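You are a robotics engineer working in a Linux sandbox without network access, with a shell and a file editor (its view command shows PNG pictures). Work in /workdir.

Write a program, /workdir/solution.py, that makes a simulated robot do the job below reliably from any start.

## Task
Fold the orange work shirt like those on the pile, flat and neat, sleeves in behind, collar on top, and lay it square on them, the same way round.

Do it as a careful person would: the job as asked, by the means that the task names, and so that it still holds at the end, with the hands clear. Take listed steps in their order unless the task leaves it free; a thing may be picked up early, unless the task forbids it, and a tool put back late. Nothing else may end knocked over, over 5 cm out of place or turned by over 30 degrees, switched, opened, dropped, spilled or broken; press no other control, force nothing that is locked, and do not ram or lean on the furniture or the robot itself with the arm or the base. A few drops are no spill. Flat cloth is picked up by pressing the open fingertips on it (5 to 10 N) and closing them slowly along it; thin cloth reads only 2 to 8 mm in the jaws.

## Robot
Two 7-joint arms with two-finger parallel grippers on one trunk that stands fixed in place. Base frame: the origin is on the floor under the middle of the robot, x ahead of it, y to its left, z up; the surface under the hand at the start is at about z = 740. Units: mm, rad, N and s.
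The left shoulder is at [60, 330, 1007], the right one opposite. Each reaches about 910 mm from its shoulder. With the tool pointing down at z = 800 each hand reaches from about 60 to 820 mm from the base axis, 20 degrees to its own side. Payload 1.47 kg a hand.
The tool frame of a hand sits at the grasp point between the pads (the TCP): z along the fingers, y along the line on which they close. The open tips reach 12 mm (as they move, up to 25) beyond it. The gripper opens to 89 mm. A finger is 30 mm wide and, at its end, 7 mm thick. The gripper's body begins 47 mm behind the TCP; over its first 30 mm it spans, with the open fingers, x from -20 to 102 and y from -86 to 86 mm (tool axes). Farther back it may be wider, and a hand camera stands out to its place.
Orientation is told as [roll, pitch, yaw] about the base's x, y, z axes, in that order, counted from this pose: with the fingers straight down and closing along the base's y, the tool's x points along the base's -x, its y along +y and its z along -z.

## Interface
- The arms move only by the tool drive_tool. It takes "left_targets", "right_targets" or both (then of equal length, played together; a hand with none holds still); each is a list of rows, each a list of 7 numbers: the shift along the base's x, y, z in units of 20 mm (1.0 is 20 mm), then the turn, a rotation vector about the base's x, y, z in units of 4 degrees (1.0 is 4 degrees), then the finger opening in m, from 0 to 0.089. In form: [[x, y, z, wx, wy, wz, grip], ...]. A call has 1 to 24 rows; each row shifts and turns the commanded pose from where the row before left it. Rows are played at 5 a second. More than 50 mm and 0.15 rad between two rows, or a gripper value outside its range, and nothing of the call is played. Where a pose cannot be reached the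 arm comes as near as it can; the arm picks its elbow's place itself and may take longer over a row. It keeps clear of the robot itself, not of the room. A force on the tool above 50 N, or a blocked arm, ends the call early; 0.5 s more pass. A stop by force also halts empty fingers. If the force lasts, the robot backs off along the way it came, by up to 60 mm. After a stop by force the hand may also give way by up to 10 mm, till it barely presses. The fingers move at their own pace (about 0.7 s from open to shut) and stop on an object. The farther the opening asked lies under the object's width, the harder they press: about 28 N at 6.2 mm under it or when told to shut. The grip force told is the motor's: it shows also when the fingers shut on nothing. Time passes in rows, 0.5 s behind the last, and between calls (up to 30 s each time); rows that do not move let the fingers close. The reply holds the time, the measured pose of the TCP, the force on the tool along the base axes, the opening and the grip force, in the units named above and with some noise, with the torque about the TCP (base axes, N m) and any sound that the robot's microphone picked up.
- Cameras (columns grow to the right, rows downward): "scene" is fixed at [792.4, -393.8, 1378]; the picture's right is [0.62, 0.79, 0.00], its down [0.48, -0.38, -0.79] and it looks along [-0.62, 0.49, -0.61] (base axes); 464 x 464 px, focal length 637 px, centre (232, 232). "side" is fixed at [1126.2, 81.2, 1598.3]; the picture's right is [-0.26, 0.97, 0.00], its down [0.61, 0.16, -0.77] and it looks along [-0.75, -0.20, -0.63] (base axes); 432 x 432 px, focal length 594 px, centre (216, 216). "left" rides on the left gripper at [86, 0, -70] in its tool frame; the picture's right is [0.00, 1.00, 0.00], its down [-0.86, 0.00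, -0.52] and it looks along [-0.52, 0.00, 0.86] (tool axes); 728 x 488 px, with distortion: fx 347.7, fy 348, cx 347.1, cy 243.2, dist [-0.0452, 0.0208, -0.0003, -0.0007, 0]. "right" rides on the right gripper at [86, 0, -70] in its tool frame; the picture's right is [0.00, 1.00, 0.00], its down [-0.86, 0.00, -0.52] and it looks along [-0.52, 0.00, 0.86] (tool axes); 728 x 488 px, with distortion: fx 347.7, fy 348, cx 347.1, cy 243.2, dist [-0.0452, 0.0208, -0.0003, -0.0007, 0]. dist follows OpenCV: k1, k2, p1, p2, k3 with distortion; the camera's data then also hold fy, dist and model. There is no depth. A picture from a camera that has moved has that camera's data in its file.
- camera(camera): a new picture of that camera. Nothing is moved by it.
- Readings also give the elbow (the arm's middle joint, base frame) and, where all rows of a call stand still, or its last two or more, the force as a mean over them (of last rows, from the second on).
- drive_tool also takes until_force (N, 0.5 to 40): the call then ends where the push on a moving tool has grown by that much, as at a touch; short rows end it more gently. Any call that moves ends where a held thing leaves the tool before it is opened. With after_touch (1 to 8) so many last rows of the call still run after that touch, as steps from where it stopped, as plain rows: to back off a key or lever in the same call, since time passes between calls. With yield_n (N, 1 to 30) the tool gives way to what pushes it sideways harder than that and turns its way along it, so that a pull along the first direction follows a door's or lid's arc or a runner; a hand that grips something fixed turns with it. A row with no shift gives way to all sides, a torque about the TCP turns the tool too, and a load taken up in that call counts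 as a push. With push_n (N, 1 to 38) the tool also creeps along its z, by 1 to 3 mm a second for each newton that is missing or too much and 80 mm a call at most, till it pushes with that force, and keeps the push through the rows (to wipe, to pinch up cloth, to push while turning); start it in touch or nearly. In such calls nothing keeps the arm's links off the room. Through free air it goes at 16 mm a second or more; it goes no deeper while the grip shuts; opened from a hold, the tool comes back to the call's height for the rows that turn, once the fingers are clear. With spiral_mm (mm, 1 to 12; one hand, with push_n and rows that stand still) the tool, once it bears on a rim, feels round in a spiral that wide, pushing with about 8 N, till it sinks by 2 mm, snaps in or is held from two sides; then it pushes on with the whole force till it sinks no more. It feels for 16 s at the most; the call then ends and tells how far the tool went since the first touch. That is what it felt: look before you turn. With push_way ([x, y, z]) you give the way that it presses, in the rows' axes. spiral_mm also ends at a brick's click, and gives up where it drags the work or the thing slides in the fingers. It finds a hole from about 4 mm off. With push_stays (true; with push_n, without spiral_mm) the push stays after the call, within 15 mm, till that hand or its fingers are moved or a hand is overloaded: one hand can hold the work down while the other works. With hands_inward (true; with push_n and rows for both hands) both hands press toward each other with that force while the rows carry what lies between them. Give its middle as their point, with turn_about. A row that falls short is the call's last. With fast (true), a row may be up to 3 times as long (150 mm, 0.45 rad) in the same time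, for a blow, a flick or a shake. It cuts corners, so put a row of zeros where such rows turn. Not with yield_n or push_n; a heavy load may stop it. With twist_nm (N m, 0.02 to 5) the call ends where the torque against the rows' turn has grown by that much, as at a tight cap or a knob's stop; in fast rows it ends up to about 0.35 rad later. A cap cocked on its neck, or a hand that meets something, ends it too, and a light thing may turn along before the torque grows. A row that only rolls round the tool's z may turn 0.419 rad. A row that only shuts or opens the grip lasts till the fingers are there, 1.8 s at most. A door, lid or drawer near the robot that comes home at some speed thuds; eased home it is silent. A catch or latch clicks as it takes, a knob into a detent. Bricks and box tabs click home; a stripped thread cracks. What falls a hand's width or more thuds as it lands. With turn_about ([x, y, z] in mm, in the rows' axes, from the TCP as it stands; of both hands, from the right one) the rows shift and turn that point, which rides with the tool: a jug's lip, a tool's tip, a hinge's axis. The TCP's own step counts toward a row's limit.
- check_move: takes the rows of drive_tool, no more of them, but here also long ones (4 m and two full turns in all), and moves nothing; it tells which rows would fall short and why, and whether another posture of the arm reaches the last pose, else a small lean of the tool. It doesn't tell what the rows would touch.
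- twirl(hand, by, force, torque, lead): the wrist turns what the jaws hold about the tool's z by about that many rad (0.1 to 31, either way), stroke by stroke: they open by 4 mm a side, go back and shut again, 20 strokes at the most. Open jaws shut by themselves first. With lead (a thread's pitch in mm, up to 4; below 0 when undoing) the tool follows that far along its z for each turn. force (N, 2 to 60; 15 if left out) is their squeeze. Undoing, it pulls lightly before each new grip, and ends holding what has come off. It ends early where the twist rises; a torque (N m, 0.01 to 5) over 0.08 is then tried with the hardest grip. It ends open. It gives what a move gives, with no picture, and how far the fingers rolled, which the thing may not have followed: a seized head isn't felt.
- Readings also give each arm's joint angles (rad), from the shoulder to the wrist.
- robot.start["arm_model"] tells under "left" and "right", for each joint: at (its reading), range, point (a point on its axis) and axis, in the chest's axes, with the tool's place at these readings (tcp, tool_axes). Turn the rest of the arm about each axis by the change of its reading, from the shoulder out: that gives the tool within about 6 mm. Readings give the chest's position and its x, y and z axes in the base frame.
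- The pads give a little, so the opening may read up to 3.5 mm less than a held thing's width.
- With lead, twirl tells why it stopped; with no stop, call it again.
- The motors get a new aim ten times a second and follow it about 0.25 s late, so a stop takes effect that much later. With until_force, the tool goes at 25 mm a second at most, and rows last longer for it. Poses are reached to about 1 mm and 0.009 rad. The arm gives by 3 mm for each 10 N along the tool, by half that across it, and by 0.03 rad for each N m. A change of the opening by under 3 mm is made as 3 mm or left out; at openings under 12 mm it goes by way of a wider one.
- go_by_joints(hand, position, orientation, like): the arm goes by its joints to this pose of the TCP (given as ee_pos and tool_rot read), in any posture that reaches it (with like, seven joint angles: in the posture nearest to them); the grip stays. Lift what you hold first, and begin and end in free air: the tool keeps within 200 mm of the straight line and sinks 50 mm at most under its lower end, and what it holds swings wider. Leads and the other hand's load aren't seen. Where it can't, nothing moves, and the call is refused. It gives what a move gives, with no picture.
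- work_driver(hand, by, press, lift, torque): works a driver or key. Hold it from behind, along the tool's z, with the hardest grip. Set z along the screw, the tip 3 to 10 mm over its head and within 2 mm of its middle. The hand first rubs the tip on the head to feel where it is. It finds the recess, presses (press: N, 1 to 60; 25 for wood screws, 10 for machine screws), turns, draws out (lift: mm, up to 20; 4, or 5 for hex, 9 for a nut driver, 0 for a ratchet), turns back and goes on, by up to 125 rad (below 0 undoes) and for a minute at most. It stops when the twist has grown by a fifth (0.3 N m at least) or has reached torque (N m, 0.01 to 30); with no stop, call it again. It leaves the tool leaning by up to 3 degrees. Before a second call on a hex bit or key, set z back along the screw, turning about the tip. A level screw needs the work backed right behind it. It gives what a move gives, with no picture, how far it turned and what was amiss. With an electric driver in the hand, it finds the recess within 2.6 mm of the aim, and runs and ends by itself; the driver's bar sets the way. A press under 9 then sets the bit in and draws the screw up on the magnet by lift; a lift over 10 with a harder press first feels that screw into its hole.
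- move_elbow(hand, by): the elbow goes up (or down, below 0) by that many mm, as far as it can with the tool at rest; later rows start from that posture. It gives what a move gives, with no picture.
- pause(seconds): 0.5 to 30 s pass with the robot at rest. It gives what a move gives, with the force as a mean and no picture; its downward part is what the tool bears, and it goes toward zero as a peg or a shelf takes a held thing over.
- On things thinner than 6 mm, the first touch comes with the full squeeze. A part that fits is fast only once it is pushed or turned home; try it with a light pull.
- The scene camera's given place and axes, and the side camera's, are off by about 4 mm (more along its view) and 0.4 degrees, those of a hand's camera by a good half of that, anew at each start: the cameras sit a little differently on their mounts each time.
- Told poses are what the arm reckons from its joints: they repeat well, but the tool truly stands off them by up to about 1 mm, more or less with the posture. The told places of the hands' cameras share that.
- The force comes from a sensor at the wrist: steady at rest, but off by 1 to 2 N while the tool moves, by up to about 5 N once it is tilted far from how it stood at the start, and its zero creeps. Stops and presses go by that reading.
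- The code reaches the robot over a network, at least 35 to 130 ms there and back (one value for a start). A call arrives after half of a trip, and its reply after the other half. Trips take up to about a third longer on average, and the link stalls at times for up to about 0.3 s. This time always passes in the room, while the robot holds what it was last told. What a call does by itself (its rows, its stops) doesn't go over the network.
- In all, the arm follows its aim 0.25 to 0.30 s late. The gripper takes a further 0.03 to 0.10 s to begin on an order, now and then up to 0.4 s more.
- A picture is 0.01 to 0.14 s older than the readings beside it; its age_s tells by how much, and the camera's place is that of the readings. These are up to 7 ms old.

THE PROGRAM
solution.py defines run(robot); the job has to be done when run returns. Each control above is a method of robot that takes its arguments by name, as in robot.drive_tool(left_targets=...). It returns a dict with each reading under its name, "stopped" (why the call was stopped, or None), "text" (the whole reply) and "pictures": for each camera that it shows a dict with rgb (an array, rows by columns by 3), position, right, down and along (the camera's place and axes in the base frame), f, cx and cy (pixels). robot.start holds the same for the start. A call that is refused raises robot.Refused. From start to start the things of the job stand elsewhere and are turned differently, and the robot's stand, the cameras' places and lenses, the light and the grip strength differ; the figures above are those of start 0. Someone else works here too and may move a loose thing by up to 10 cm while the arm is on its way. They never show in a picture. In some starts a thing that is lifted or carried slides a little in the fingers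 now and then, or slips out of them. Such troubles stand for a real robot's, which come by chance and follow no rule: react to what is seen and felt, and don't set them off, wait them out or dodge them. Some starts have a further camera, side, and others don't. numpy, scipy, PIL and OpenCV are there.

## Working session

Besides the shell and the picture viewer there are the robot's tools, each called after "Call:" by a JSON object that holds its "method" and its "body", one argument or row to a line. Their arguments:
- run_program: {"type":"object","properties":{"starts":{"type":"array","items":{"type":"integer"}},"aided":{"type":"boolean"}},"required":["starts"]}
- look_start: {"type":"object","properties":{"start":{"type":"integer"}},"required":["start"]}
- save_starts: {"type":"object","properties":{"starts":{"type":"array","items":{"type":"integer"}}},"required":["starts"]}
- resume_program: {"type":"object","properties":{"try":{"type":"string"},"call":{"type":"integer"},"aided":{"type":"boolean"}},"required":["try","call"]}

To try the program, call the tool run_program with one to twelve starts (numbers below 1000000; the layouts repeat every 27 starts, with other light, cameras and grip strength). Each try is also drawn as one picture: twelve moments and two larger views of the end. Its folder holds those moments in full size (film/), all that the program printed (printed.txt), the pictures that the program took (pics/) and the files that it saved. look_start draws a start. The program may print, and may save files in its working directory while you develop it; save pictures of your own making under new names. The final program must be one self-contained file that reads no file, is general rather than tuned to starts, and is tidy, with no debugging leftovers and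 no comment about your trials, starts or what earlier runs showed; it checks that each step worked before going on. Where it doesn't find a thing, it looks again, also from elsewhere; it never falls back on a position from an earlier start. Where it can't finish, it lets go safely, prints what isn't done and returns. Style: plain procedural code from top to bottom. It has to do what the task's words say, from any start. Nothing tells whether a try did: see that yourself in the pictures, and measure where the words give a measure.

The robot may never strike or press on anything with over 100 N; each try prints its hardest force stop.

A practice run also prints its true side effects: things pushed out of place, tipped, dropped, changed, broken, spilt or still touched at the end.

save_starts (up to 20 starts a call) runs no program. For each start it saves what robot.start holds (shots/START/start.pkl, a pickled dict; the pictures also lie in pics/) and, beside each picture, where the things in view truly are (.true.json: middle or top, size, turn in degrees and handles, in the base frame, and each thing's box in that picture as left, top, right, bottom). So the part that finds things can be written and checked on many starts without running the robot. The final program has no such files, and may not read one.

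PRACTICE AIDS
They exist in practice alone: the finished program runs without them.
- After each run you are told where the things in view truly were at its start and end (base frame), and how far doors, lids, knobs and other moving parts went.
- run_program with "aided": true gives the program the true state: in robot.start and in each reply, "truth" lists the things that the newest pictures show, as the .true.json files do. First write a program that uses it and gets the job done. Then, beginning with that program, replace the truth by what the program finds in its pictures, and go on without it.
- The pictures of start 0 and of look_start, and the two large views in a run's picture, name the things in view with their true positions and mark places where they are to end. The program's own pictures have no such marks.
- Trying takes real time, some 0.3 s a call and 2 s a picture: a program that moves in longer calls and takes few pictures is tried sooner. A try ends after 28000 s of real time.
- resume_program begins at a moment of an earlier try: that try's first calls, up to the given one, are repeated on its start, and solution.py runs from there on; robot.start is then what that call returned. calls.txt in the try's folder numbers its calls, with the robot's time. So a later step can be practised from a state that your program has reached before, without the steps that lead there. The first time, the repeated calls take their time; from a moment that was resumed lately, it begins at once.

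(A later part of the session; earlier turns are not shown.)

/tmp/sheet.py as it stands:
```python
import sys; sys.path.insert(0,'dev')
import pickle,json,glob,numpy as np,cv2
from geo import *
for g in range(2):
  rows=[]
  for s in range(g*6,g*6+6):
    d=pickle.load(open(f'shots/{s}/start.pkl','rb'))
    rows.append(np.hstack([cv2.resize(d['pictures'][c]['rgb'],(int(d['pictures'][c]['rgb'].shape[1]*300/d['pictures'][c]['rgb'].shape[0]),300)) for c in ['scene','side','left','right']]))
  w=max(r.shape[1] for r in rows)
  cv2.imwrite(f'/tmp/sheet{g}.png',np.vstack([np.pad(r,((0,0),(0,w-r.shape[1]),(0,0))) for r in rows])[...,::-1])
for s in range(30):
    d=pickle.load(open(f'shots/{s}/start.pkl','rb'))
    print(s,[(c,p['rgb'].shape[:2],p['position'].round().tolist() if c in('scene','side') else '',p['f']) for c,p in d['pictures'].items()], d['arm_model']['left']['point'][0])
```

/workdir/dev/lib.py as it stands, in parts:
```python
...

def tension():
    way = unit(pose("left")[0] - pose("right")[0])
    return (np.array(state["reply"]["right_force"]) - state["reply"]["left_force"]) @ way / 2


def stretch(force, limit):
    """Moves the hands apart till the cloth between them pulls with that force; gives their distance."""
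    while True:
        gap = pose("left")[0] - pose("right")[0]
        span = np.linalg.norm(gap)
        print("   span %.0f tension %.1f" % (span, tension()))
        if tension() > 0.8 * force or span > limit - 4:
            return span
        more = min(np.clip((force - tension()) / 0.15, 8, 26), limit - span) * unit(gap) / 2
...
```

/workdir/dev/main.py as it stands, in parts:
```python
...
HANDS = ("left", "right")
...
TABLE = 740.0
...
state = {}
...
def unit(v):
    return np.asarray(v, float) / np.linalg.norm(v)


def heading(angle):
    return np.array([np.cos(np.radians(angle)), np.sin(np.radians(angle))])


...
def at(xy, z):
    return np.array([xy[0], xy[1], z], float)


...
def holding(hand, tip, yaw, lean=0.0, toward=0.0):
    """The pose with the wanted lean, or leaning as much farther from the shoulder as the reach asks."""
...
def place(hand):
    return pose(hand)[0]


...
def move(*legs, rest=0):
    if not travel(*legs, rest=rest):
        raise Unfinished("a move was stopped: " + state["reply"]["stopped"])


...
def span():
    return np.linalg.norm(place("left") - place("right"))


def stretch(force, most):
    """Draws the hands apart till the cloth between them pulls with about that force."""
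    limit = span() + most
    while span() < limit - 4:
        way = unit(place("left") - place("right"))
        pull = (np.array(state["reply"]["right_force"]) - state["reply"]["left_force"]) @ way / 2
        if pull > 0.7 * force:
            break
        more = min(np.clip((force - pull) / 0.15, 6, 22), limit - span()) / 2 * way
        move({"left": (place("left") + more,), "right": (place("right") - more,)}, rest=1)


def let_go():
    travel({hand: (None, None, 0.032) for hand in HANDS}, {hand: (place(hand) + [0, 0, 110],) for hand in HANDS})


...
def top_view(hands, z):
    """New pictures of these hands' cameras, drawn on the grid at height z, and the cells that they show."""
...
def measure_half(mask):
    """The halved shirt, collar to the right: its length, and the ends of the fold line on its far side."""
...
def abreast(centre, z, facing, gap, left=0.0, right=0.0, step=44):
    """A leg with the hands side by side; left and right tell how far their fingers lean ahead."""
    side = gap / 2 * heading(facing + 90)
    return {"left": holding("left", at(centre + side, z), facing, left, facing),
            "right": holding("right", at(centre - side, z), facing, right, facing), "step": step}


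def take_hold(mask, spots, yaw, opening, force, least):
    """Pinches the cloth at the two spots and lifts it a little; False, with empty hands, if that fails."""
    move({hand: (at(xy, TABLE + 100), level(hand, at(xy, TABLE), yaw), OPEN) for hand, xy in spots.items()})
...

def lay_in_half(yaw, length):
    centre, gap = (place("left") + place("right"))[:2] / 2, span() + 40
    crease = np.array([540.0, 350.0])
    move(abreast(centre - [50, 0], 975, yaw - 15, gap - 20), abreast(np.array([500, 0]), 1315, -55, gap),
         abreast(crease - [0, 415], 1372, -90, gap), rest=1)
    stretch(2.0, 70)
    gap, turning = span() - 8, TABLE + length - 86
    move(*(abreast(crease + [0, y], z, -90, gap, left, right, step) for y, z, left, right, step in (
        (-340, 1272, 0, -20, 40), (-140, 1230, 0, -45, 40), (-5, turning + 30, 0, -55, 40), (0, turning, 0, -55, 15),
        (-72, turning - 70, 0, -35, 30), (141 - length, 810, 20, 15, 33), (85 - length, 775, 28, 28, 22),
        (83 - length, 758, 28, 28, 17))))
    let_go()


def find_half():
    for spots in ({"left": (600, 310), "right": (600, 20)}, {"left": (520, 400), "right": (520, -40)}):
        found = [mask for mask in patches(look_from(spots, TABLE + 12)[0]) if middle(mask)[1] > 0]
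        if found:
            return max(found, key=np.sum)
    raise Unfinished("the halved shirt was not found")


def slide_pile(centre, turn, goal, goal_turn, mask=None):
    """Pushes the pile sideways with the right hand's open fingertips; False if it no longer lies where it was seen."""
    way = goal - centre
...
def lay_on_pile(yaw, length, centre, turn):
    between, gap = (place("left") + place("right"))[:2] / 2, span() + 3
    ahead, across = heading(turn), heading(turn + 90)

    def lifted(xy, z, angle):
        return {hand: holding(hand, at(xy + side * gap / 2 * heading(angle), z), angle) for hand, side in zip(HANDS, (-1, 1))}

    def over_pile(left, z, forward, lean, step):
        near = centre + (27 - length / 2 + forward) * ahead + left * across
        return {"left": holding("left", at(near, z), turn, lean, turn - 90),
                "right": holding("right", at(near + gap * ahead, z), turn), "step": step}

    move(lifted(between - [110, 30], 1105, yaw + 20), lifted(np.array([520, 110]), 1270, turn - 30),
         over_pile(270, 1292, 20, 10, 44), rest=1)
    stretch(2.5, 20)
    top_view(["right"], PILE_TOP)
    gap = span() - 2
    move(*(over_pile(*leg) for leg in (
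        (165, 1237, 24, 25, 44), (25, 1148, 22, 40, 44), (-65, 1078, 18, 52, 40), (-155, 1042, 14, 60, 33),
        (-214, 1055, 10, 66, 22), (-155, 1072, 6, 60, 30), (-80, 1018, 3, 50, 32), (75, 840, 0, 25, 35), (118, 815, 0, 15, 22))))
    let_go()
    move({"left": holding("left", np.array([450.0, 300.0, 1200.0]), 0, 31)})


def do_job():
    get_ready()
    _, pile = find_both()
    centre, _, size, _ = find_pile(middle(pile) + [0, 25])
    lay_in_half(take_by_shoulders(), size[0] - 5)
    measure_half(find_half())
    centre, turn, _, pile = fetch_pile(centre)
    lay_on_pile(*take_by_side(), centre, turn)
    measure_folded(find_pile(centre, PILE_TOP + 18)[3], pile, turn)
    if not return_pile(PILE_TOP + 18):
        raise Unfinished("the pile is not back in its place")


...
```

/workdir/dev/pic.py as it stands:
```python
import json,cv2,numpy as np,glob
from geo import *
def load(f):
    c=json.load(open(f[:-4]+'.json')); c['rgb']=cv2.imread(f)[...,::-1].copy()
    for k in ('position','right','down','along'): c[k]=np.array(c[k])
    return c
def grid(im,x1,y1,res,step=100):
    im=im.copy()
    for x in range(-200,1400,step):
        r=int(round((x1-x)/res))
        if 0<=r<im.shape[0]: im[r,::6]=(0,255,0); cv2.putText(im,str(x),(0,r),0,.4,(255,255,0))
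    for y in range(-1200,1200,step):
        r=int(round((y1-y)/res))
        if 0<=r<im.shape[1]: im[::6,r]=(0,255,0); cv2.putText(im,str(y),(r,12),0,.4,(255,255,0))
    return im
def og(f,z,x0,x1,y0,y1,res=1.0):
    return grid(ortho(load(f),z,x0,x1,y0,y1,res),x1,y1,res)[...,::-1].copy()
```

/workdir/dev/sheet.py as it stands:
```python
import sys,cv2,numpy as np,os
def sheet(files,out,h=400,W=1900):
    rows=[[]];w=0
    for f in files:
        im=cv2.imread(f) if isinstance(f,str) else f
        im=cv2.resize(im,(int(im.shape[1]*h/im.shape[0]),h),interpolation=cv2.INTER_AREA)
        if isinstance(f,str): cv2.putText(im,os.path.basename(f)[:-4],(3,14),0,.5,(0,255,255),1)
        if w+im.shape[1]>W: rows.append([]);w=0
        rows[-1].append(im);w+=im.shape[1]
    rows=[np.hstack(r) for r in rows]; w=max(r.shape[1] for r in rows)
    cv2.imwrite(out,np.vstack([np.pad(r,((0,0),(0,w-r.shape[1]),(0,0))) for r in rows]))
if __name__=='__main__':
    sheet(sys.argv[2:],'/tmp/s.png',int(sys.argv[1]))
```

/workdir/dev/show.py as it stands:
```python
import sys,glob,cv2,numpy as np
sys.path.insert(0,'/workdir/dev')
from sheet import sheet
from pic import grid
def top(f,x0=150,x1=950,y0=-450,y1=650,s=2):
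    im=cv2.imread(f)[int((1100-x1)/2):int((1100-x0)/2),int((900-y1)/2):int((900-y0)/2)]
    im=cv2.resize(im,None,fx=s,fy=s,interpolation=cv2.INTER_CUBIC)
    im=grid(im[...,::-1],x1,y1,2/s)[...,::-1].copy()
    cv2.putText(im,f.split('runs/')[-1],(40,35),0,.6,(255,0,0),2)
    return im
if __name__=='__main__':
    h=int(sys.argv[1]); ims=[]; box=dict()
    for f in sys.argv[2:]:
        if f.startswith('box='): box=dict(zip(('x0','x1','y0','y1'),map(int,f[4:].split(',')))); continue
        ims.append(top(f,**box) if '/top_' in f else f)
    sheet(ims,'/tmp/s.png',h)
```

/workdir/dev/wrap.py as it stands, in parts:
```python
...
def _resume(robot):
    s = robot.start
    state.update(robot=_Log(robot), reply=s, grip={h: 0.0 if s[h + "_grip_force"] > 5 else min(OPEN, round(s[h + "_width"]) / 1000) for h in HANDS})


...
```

View /tmp/s.png

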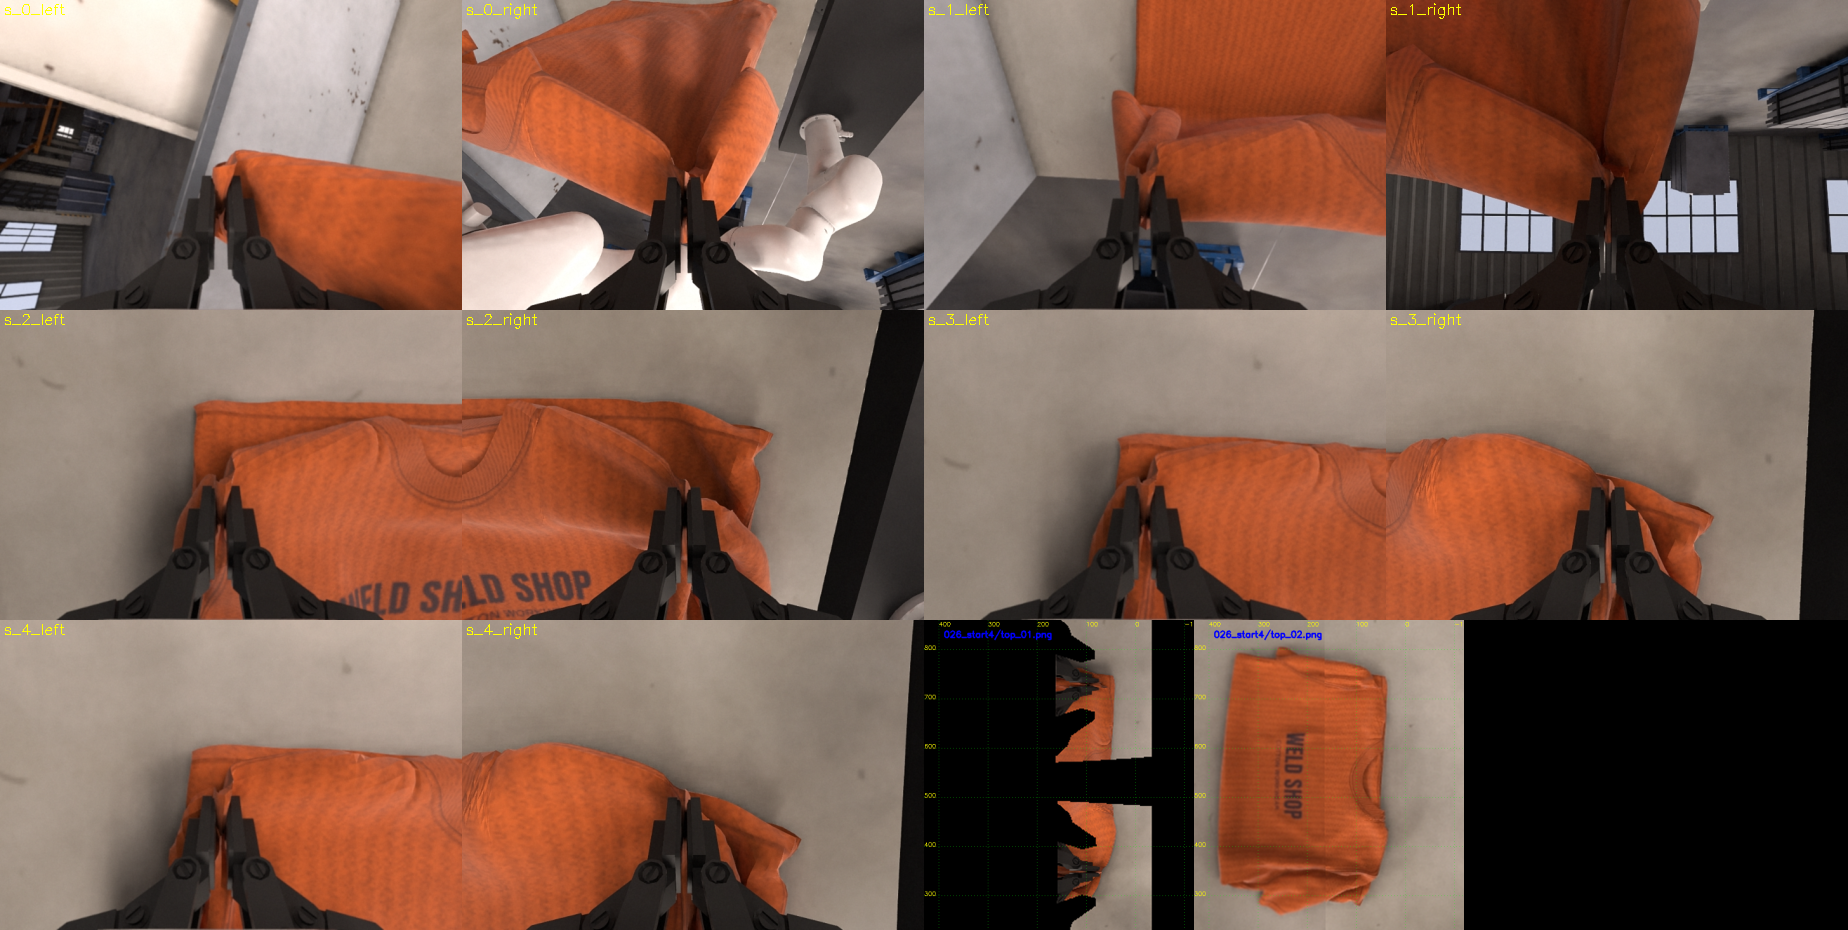

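```bash
cd /workdir && python3 - <<'EOF'
s = open('dev/main.py').read()

def rep(old, new):
    global s
    assert s.count(old) == 1, (s.count(old), old)
    s = s.replace(old, new)

rep('''    """A leg with the hands side by side; left and right tell how far their fingers lean ahead."""
    side = gap / 2 * heading(facing + 90)
    return {"left": holding("left", at(centre + side, z), facing, left, facing),
            "right": holding("right", at(centre - side, z), facing, right, facing), "step": step}
''', '''    """A leg with the hands side by side; left and right tell how far their fingers lean ahead.

    The cloth hangs over the tips of fingers that lean back, so such a hand goes lower.
    """
    side = gap / 2 * heading(facing + 90)
    return {"left": holding("left", at(centre + side, z), facing, left, facing),
            "right": holding("right", at(centre - side, z + 0.42 * min(right, 0)), facing, right, facing), "step": step}
''')
open('dev/main.py', 'w').write(s)
EOF
cat > dev/t_collar.py <<'EOF'


def snap(tag):
    for h in HANDS:
        cv2.imwrite("s_%s_%s.png" % (tag, h), state["robot"].camera(camera=h)["pictures"][h]["rgb"][..., ::-1])


def run(robot):
    _resume(robot)
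    crease, length = np.array([540.0, 350.0]), 354
    gap, turning = span() - 5, TABLE + length - 86
    legs = [abreast(crease + [0, y], z, -90, gap, left, right, step) for y, z, left, right, step in (
        (-340, 1272, 0, -20, 40), (-140, 1230, 0, -45, 40), (-5, turning + 30, 0, -55, 40), (0, turning, 0, -55, 15),
        (-72, turning - 70, 0, -35, 30), (149 - length, 838, 20, 15, 30), (166 - length, 790, 25, 25, 20), (175 - length, 758, 25, 25, 17),
        (100 - length, 758, 25, 25, 22))]
    move(*legs[:6]); snap("2")
    move(*legs[6:8]); snap("3")
    move(legs[8]); snap("4")
    top_view(HANDS, TABLE + 8)
    let_go()
    measure_half(find_half())
EOF
cat dev/main.py dev/wrap.py dev/t_collar.py > solution.py
```

```text
(no output)
```

Call:
{"method": "resume_program", "body": {
  "try": "024_start4",
  "call": 19,
  "aided": true
}}

```text
start 4: the program ran to its end; ended at 55 s after 16 calls; force stops 0; side effects: none; picture: runs/027_start4/film.png
truly, at the start (base frame, mm): orange work shirt middle [457.0, -75.0, 759.0], its own corners (two of the hem, then the upper outer ends) [[415.0, 172.0, 742.0], [343.0, -269.0, 745.0], [515.0, -265.0, 741.0], [507.0, 119.0, 741.0]], the middle of its top edge [559.0, -112.0, 742.0], 37% lying open; folded orange work shirt middle [439.0, -601.0, 789.0], turned -85.0 degrees; folded orange work shirt middle [449.0, -588.0, 769.0], turned -84.0 degrees; folded orange work shirt middle [445.0, -598.0, 749.0], turned -87.0 degrees
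truly, at the end (base frame, mm): orange work shirt middle [545.0, 197.0, 749.0], its own corners (two of the hem, then the upper outer ends) [[752.0, 23.0, 742.0], [297.0, 79.0, 745.0], [345.0, 216.0, 754.0], [738.0, 157.0, 745.0]], the middle of its top edge [532.0, 68.0, 746.0], 46% lying open
#1 d24 t=43.5/58 l[731, 260, 949] F[-0.4, 0.4, -0.3] w6.1 r[348, 246, 934] F[-0.2, -0.1, 0.0] w3.1 
#2 d6 t=45.3/73 l[732, 153, 862] F[0.1, 0.3, -0.1] w6.1 r[350, 153, 863] F[0.3, 0.2, -0.1] w3.1 
   truth own [[757, 75, 744], [305, 102, 750], [339, 235, 755], [736, 210, 745]] neck [538.0, 105.0, 775.0] top 857.0 corners [[770, 77, 746], [784, 387, 749], [310, 376, 759], [305, 102, 750]]
#5 d5 t=47.3/95 l[731, 182, 781] F[-0.9, -0.5, 2.5] w6.1 r[349, 181, 781] F[0.9, -0.4, 1.9] w3.1 
   truth own [[757, 76, 745], [304, 103, 749], [339, 236, 753], [736, 212, 744]] neck [536.0, 105.0, 746.0] top 785.0 corners [[770, 77, 746], [784, 387, 749], [309, 376, 757], [304, 103, 749]]
#8 d4 t=48.9/118 l[731, 107, 780] F[-0.3, 0.1, 1.6] w6.3 r[349, 106, 780] F[0.4, 0.1, -0.1] w3.1 
   truth own [[752, 23, 742], [299, 83, 747], [345, 215, 754], [738, 156, 745]] neck [533.0, 68.0, 746.0] top 785.0 corners [[802, 329, 750], [326, 359, 757], [299, 83, 747], [764, 23, 747]]
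   view 1 748.0
#13 d4 t=51.5/144 l[731, 107, 890] F[-0.2, 0.0, -0.3] w32.3 r[349, 105, 890] F[0.5, -0.1, -0.6] w31.9 
#14 d13 t=54.9/147 l[547, 310, 1222] F[0.0, -0.1, 0.2] w88.8 r[548, 21, 1223] F[0.6, 0.2, 0.2] w88.8 
   view 2 752.0
   measure_half -> [{'left': [700, 322], 'right': [724, 42]}, [332, 116], [333, 350], 329.1]
```

```bash
cd /workdir && d=runs/027_start4; python3 dev/show.py 310 $d/s_2_left.png $d/s_2_right.png $d/s_3_left.png $d/s_3_right.png $d/s_4_left.png $d/s_4_right.png box=230,860,-120,430 $d/top_01.png $d/top_02.png
```

```text
(no output)
```

View /tmp/s.png

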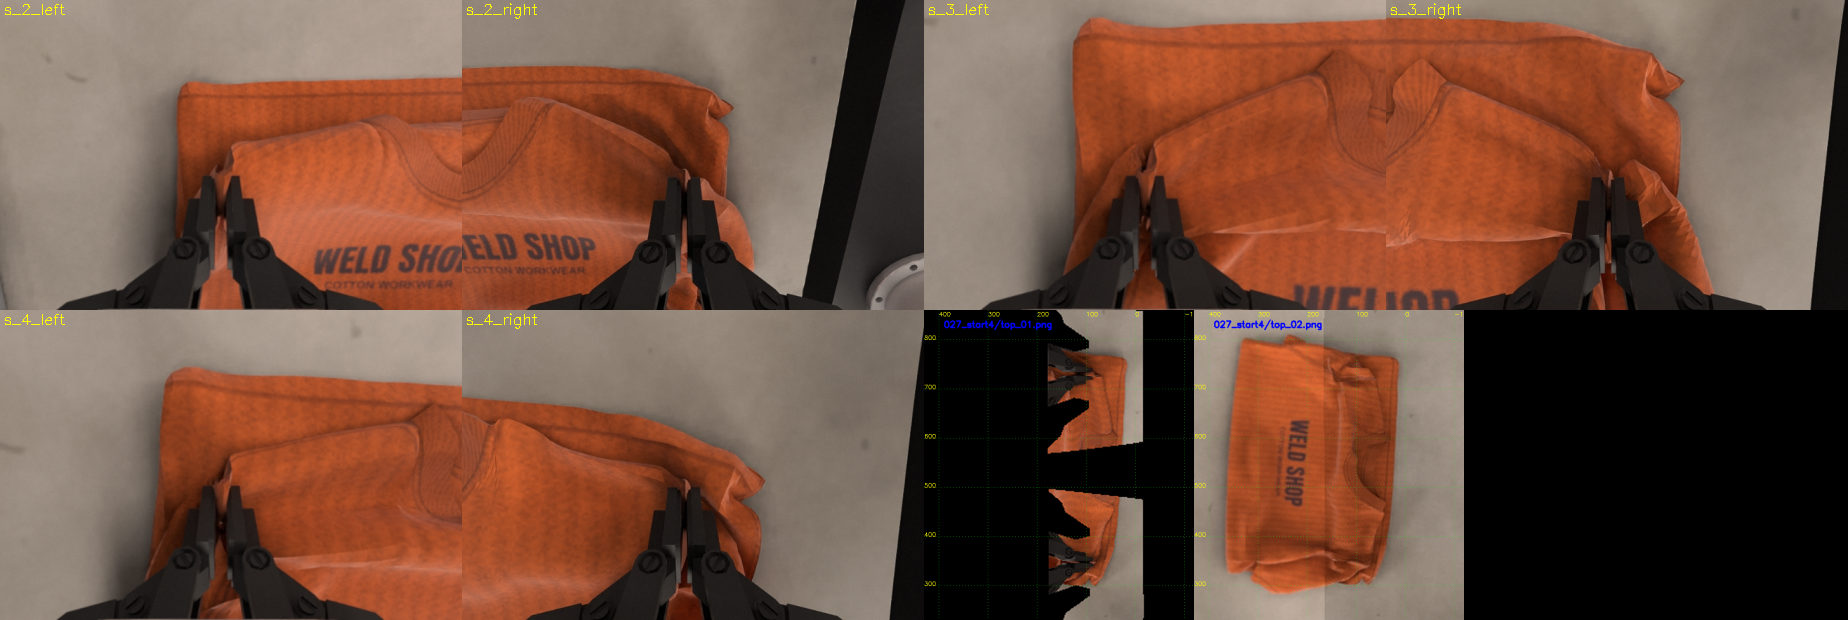

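```bash
cd /workdir && python3 - <<'EOF'
s = open('dev/t_collar.py').read()
s = s.replace('''(149 - length, 838, 20, 15, 30), (166 - length, 790, 25, 25, 20), (175 - length, 758, 25, 25, 17),
        (100 - length, 758, 25, 25, 22))]''', '''(140 - length, 838, 20, 15, 30), (152 - length, 800, 25, 25, 20), (163 - length, 782, 25, 25, 17),
        (95 - length, 780, 25, 25, 22), (92 - length, 760, 25, 25, 22))]''').replace('move(legs[8]); snap("4")', 'move(*legs[8:]); snap("4")')
open('dev/t_collar.py', 'w').write(s)
EOF
cat dev/main.py dev/wrap.py dev/t_collar.py > solution.py
```

```text
(no output)
```

Call:
{"method": "resume_program", "body": {
  "try": "024_start4",
  "call": 19,
  "aided": true
}}

```text
start 4: the program ran to its end; ended at 57 s after 16 calls; force stops 0; side effects: none; picture: runs/028_start4/film.png
truly, at the start (base frame, mm): orange work shirt middle [457.0, -75.0, 759.0], its own corners (two of the hem, then the upper outer ends) [[415.0, 172.0, 742.0], [343.0, -269.0, 745.0], [515.0, -265.0, 741.0], [507.0, 119.0, 741.0]], the middle of its top edge [559.0, -112.0, 742.0], 37% lying open; folded orange work shirt middle [439.0, -601.0, 789.0], turned -85.0 degrees; folded orange work shirt middle [449.0, -588.0, 769.0], turned -84.0 degrees; folded orange work shirt middle [445.0, -598.0, 749.0], turned -87.0 degrees
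truly, at the end (base frame, mm): orange work shirt middle [541.0, 206.0, 748.0], its own corners (two of the hem, then the upper outer ends) [[762.0, 50.0, 742.0], [300.0, 60.0, 742.0], [338.0, 223.0, 754.0], [737.0, 181.0, 745.0]], the middle of its top edge [536.0, 69.0, 746.0], 46% lying open
#1 d24 t=43.6/49 l[731, 259, 948] F[0.0, 0.4, -0.5] w6.1 r[348, 245, 933] F[-0.1, 0.4, -0.5] w3.1 
#2 d6 t=45.6/63 l[732, 145, 862] F[0.0, -0.2, -0.6] w6.1 r[350, 142, 862] F[0.2, -0.1, -0.2] w3.1 
   truth own [[765, 74, 742], [300, 80, 743], [337, 240, 754], [735, 205, 745]] neck [538.0, 90.0, 778.0] top 858.0 corners [[775, 75, 749], [787, 379, 751], [310, 374, 752], [300, 80, 743]]
#5 d5 t=47.4/80 l[730, 169, 804] F[-0.1, -0.2, 0.1] w6.1 r[349, 170, 804] F[0.0, -0.5, -0.2] w3.1 
   truth own [[765, 74, 742], [300, 78, 742], [337, 240, 754], [735, 206, 745]] neck [538.0, 95.0, 746.0] top 801.0 corners [[775, 75, 749], [786, 379, 752], [310, 374, 751], [300, 78, 742]]
#8 d5 t=49.5/102 l[731, 99, 783] F[0.1, 0.1, 0.6] w6.1 r[349, 98, 783] F[0.6, 0.3, -0.1] w3.1 
   truth own [[763, 50, 743], [300, 61, 742], [338, 222, 754], [737, 181, 745]] neck [536.0, 68.0, 746.0] top 780.0 corners [[772, 52, 750], [793, 348, 755], [316, 359, 752], [300, 61, 742]]
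   view 1 748.0
#13 d4 t=52.8/126 l[732, 99, 892] F[0.0, 0.2, -0.1] w31.9 r[349, 98, 893] F[0.4, 0.3, -0.4] w31.9 
#14 d13 t=56.8/128 l[547, 310, 1221] F[-0.2, 0.3, 0.1] w88.8 r[547, 21, 1221] F[0.7, 0.5, 0.0] w88.8 
   truth own [[762, 50, 742], [300, 60, 742], [338, 223, 754], [737, 181, 745]] neck [536.0, 69.0, 746.0] top 773.0 corners [[773, 51, 749], [793, 349, 754], [316, 359, 752], [300, 60, 742]]
   view 2 752.0
   measure_half -> [{'left': [692, 339], 'right': [722, 68]}, [323, 122], [333, 337], 320.7]
```

```bash
cd /workdir && d=runs/028_start4; python3 dev/show.py 310 $d/s_2_left.png $d/s_2_right.png $d/s_3_left.png $d/s_3_right.png $d/s_4_left.png $d/s_4_right.png box=230,860,-120,430 $d/top_01.png $d/top_02.png
```

```text
(no output)
```

View /tmp/s.png

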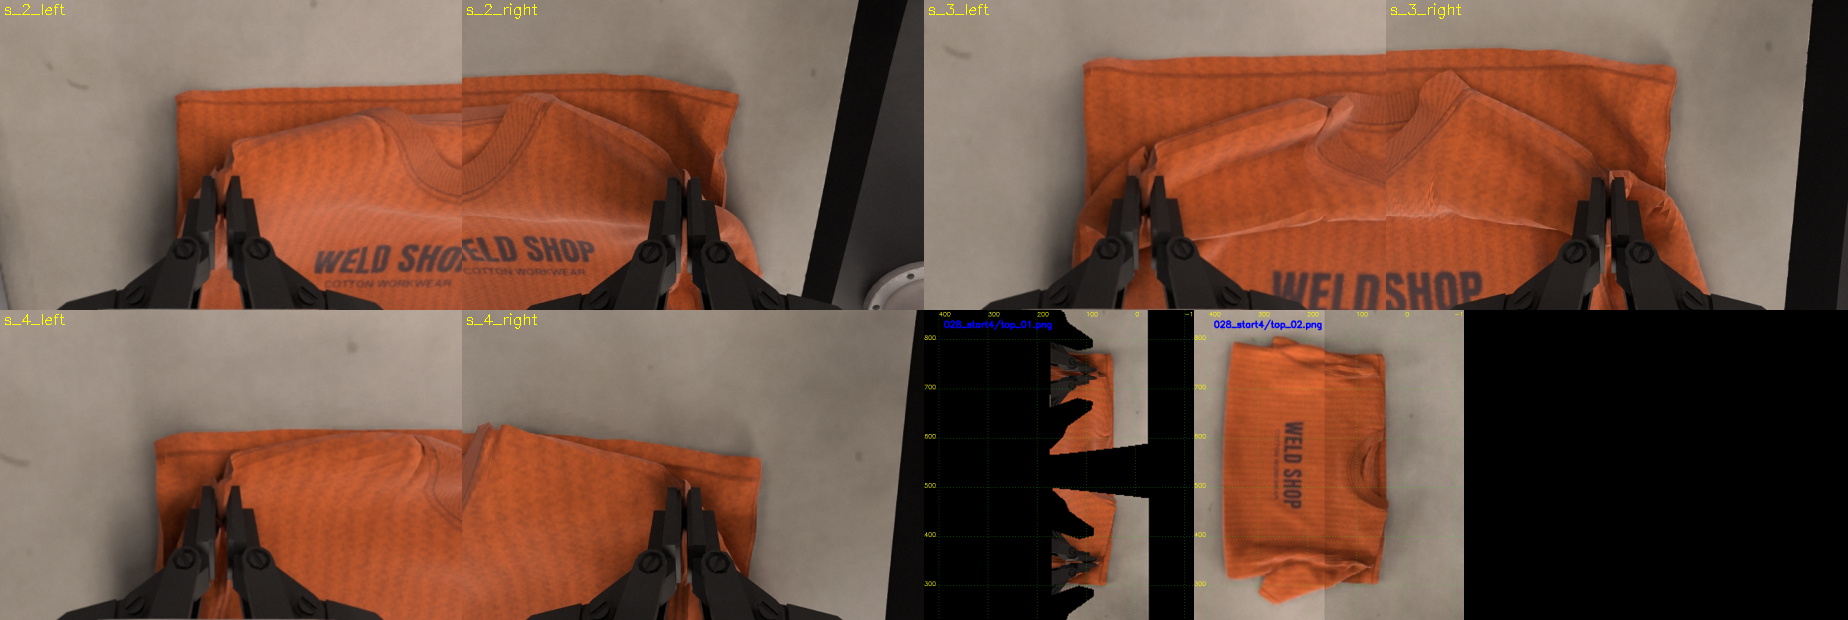

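```bash
cd /workdir && cat > dev/t_collar.py <<'EOF'


def snap(tag):
    for h in HANDS:
        cv2.imwrite("s_%s_%s.png" % (tag, h), state["robot"].camera(camera=h)["pictures"][h]["rgb"][..., ::-1])


def run(robot):
    _resume(robot)
    crease, length = np.array([540.0, 350.0]), 354
    gap, turning = span() - 5, TABLE + length - 86
    def leg(y, z, left, right, step, more=0):
        return abreast(crease + [0, y], z, -90, gap + more, left, right, step)
    move(*(leg(*l) for l in (
        (-340, 1272, 0, -20, 40), (-140, 1230, 0, -45, 40), (-5, turning + 30, 0, -55, 40), (0, turning, 0, -55, 15),
        (-72, turning - 70, 0, -35, 30), (160 - length, 860, 20, 15, 30))))
    snap("0")
    move(leg(160 - length, 860, 20, 15, 30, 25), rest=1); snap("1")
    move(leg(160 - length, 860, 55, 55, 30, 25), rest=1); snap("2")
    move(leg(160 - length, 860, 55, 55, 30, 45), rest=1); snap("3")
    move(leg(118 - length, 810, 55, 55, 25, 45)); snap("4")
    move(leg(95 - length, 775, 55, 55, 25, 45), leg(93 - length, 764, 40, 40, 25, 0)); snap("5")
    let_go()
    measure_half(find_half())
EOF
cat dev/main.py dev/wrap.py dev/t_collar.py > solution.py
```

```text
(no output)
```

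Call:
{"method": "resume_program", "body": {
  "try": "024_start4",
  "call": 19,
  "aided": true
}}

```text
start 4: the program ran to its end; ended at 63 s after 23 calls; force stops 0; side effects: none; picture: runs/029_start4/film.png
truly, at the start (base frame, mm): orange work shirt middle [457.0, -75.0, 759.0], its own corners (two of the hem, then the upper outer ends) [[415.0, 172.0, 742.0], [343.0, -269.0, 745.0], [515.0, -265.0, 741.0], [507.0, 119.0, 741.0]], the middle of its top edge [559.0, -112.0, 742.0], 37% lying open; folded orange work shirt middle [439.0, -601.0, 789.0], turned -85.0 degrees; folded orange work shirt middle [449.0, -588.0, 769.0], turned -84.0 degrees; folded orange work shirt middle [445.0, -598.0, 749.0], turned -87.0 degrees
truly, at the end (base frame, mm): orange work shirt middle [540.0, 203.0, 748.0], its own corners (two of the hem, then the upper outer ends) [[761.0, 64.0, 742.0], [306.0, 64.0, 742.0], [331.0, 217.0, 757.0], [737.0, 175.0, 745.0]], the middle of its top edge [539.0, 21.0, 742.0], 48% lying open
#1 d24 t=43.6/54 l[731, 262, 951] F[-0.1, 0.2, -0.1] w6.1 r[349, 249, 937] F[-0.1, 0.4, -0.3] w3.1 
#2 d6 t=45.6/70 l[731, 165, 884] F[-0.1, 0.4, -0.6] w6.1 r[348, 162, 884] F[0.1, 0.2, -0.2] w3.1 
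   truth own [[764, 74, 742], [300, 80, 743], [334, 239, 757], [733, 202, 747]] neck [538.0, 110.0, 801.0] top 880.0 corners [[775, 76, 748], [785, 386, 749], [309, 375, 751], [300, 80, 743]]
#5 d2 t=47.1/83 l[743, 164, 883] F[-1.5, 0.3, -0.1] w6.3 r[337, 162, 883] F[1.2, -0.4, -0.6] w3.1 
   truth own [[764, 74, 742], [300, 80, 743], [333, 239, 757], [733, 202, 747]] neck [538.0, 109.0, 826.0] top 879.0 corners [[775, 76, 748], [785, 384, 751], [310, 374, 753], [300, 80, 743]]
#8 d6 t=49.6/109 l[743, 177, 876] F[-1.5, 0.2, -0.2] w6.3 r[331, 172, 879] F[1.8, 0.1, -0.8] w3.1 
   truth own [[765, 74, 742], [300, 80, 743], [333, 238, 756], [737, 188, 749]] neck [539.0, 105.0, 847.0] top 886.0 corners [[775, 76, 748], [786, 376, 754], [310, 373, 754], [300, 80, 743]]
#11 d2 t=51.4/128 l[753, 176, 873] F[-4.2, 0.2, -0.1] w7.1 r[323, 169, 880] F[4.4, 0.2, -0.4] w3.1 
   truth own [[765, 74, 742], [300, 80, 743], [332, 236, 757], [737, 186, 748]] neck [539.0, 107.0, 869.0] top 894.0 corners [[775, 75, 749], [786, 372, 745], [311, 372, 756], [300, 80, 743]]
   truth own [[765, 74, 742], [300, 80, 743], [332, 236, 757], [737, 185, 748]] neck [539.0, 107.0, 870.0] top 895.0 corners [[775, 75, 749], [786, 372, 745], [311, 372, 756], [300, 80, 743]]
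#14 d3 t=53.4/148 l[754, 135, 825] F[-4.3, 0.2, 0.0] w7.1 r[324, 133, 827] F[4.5, 0.1, -0.7] w3.1 
   truth own [[766, 73, 742], [300, 80, 743], [331, 231, 755], [737, 183, 745]] neck [538.0, 67.0, 823.0] top 845.0 corners [[776, 73, 749], [786, 367, 750], [310, 361, 750], [300, 80, 743]]
#17 d5 t=55.8/174 l[732, 105, 783] F[0.0, -0.1, 0.5] w6.1 r[348, 106, 783] F[0.5, -0.2, -0.4] w3.1 
   truth own [[760, 66, 742], [308, 66, 742], [332, 217, 757], [737, 174, 745]] neck [539.0, 21.0, 742.0] top 787.0 corners [[768, 67, 750], [789, 354, 753], [310, 353, 750], [308, 66, 742]]
#20 d4 t=58.3/194 l[732, 105, 894] F[0.1, -0.1, -0.1] w31.9 r[348, 105, 893] F[0.4, -0.2, -0.2] w31.9 
#21 d13 t=62.4/197 l[547, 310, 1221] F[-0.3, 0.0, -0.2] w88.8 r[547, 20, 1222] F[0.5, 0.2, 0.2] w88.8 
   view 1 752.0
   measure_half -> [{'left': [689, 340], 'right': [679, 88]}, [369, 167], [367, 312], 336.7]
```

```bash
cd /workdir && d=runs/029_start4; python3 dev/show.py 310 $d/s_[0-5]_*.png box=230,860,-120,430 $d/top_01.png
```

```text
(no output)
```

View /tmp/s.png

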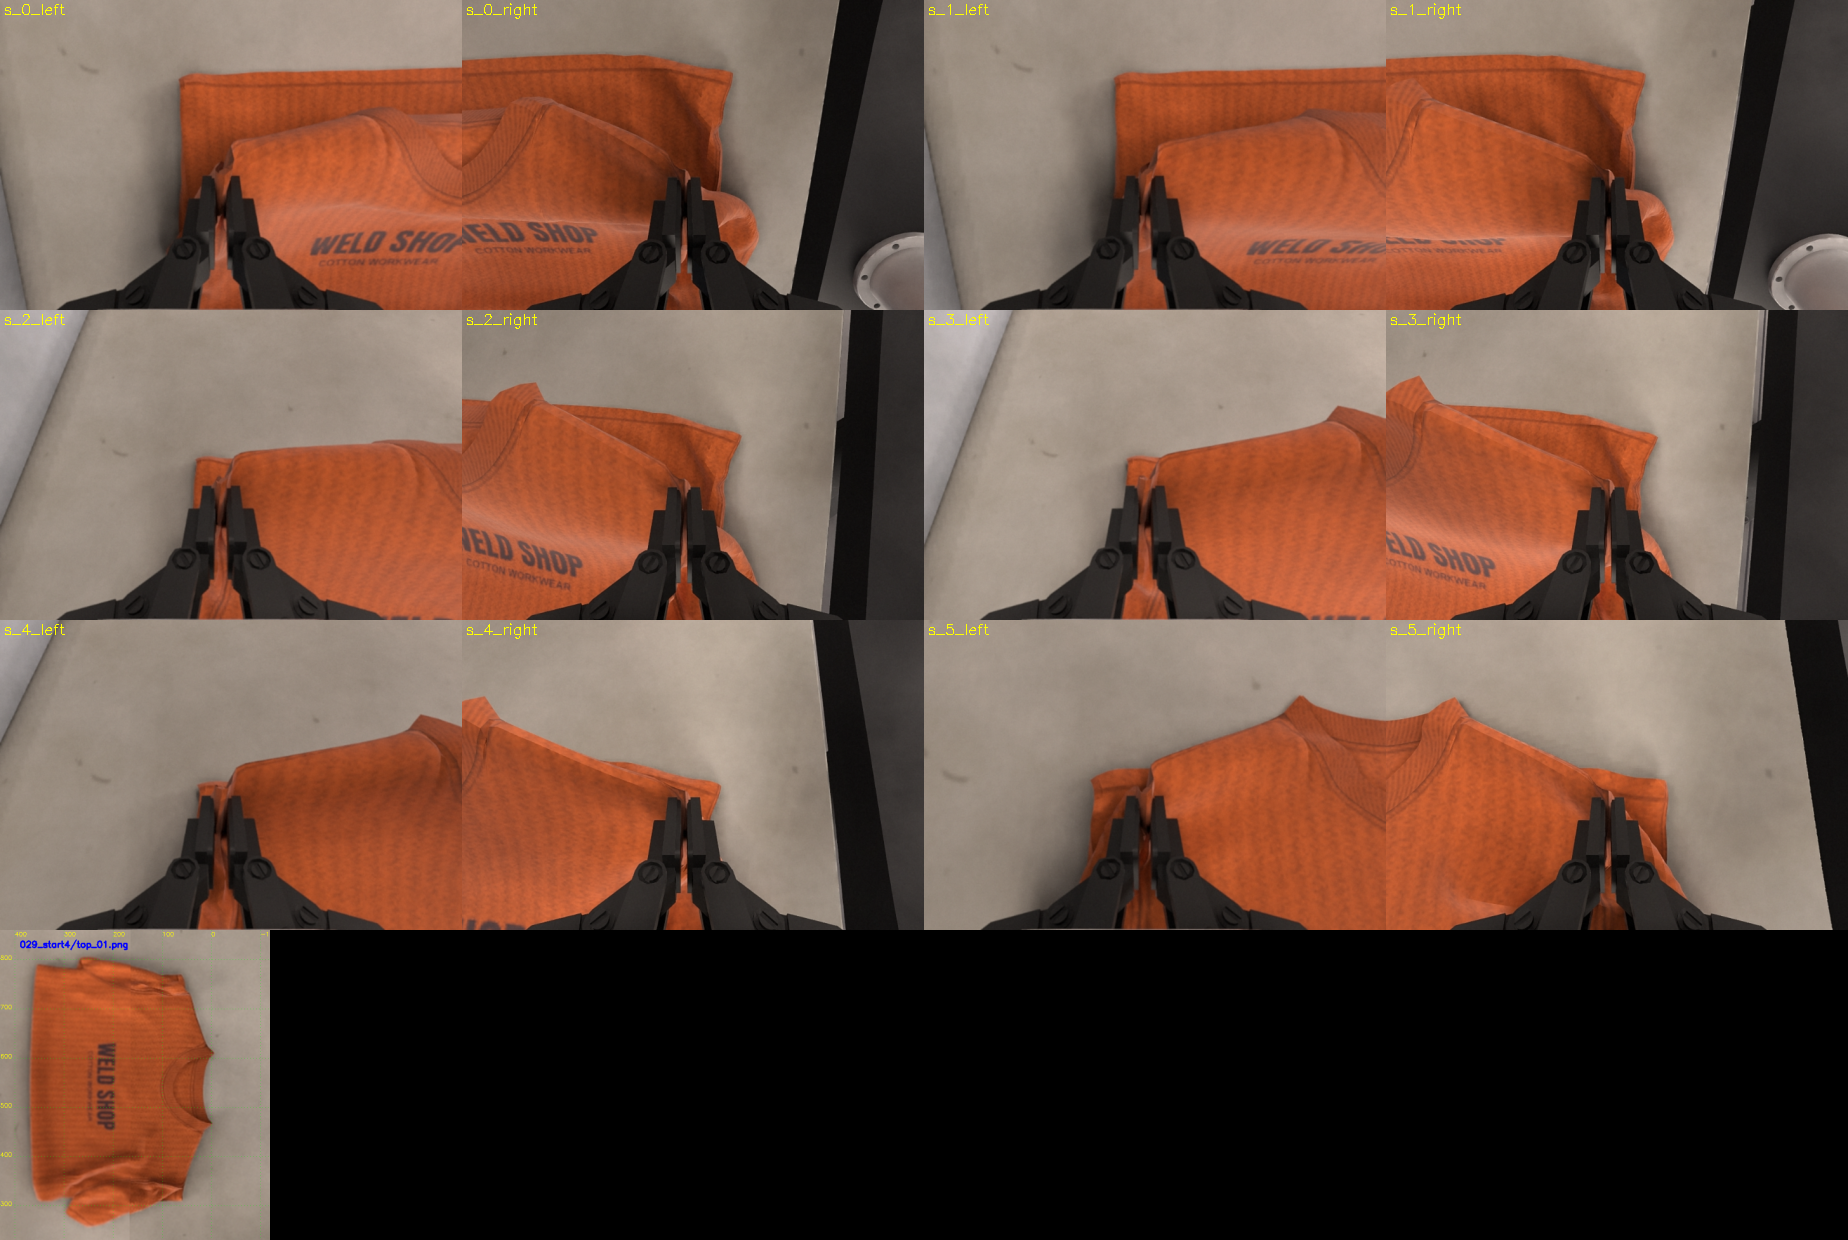

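```bash
cd /workdir && python3 - <<'EOF'
s = open('dev/main.py').read()

def rep(old, new):
    global s
    assert s.count(old) == 1, (s.count(old), old)
    s = s.replace(old, new)

a, b = s.index("def stretch("), s.index("def let_go(")
s = s[:a] + '''def tension():
    return (np.array(state["reply"]["right_force"]) - state["reply"]["left_force"]) @ unit(place("left") - place("right")) / 2


def stretch(force, most):
    """Draws the hands apart till the cloth between them pulls with about that force."""
    limit = span() + most
    while span() < limit - 4 and tension() < force - 0.6:
        more = min(np.clip((force - tension()) / 0.15, 6, 26), limit - span()) / 2 * unit(place("left") - place("right"))
        move({"left": (place("left") + more,), "right": (place("right") - more,)}, rest=1)


''' + s[b:]

a, b = s.index("def lay_in_half("), s.index("def find_half(")
s = s[:a] + '''def lay_in_half(yaw, length):
    """Lays the hanging shirt down to the left, hem first, and comes back over it with the upper half."""
    centre, gap = (place("left") + place("right"))[:2] / 2, span() + 40
    crease = np.array([540.0, 350.0])

    def laying(y, z, gap, left, right, step):
        return abreast(crease + [0, y], z, -90, gap, left, right, step)

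    move(abreast(centre - [50, 0], 975, yaw - 15, gap - 20), abreast(np.array([500, 0]), 1315, -55, gap),
         laying(-415, 1372, gap, 0, 0, 44), rest=1)
    stretch(2.0, 35)
    gap, turning = span() - 5, TABLE + length - 99
    move(laying(-340, 1272, gap, 0, -20, 40), laying(-140, 1230, gap, 0, -45, 40), laying(-5, turning + 30, gap, 0, -55, 40),
         laying(0, turning, gap, 0, -55, 15), laying(-72, turning - 60, gap, 10, -25, 30),
         laying(185 - length, 860, gap, 55, 55, 30), rest=1)
    # Taut shoulders and leaning fingers hold the collar up, which else would catch on the hem and roll under.
    stretch(tension() + 4.2, 60)
    taut = span()
    move(laying(133 - length, 810, taut, 55, 55, 25), laying(110 - length, 775, taut, 55, 55, 25),
         laying(108 - length, 764, gap, 40, 40, 25))
    let_go()


''' + s[b:]
rep("size[0] - 5", "size[0]")
rep("stretch(2.5, 20)", "stretch(2.5, 14)")
rep('''        (165, 1237, 24, 25, 44), (25, 1148, 22, 40, 44), (-65, 1078, 18, 52, 40), (-155, 1042, 14, 60, 33),
        (-214, 1055, 10, 66, 22), (-155, 1072, 6, 60, 30), (-80, 1018, 3, 50, 32), (75, 840, 0, 25, 35), (118, 815, 0, 15, 22))))''',
'''        (167, 1237, 26, 25, 44), (27, 1148, 25, 40, 44), (-63, 1078, 22, 52, 40), (-153, 1042, 19, 60, 33),
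        (-212, 1055, 15, 66, 22), (-153, 1072, 10, 60, 30), (-78, 1018, 5, 50, 32), (77, 840, 2, 25, 35), (120, 815, 2, 15, 22))))''')
open('dev/main.py', 'w').write(s)
EOF
cat dev/main.py dev/wrap.py > solution.py
```

```text
(no output)
```

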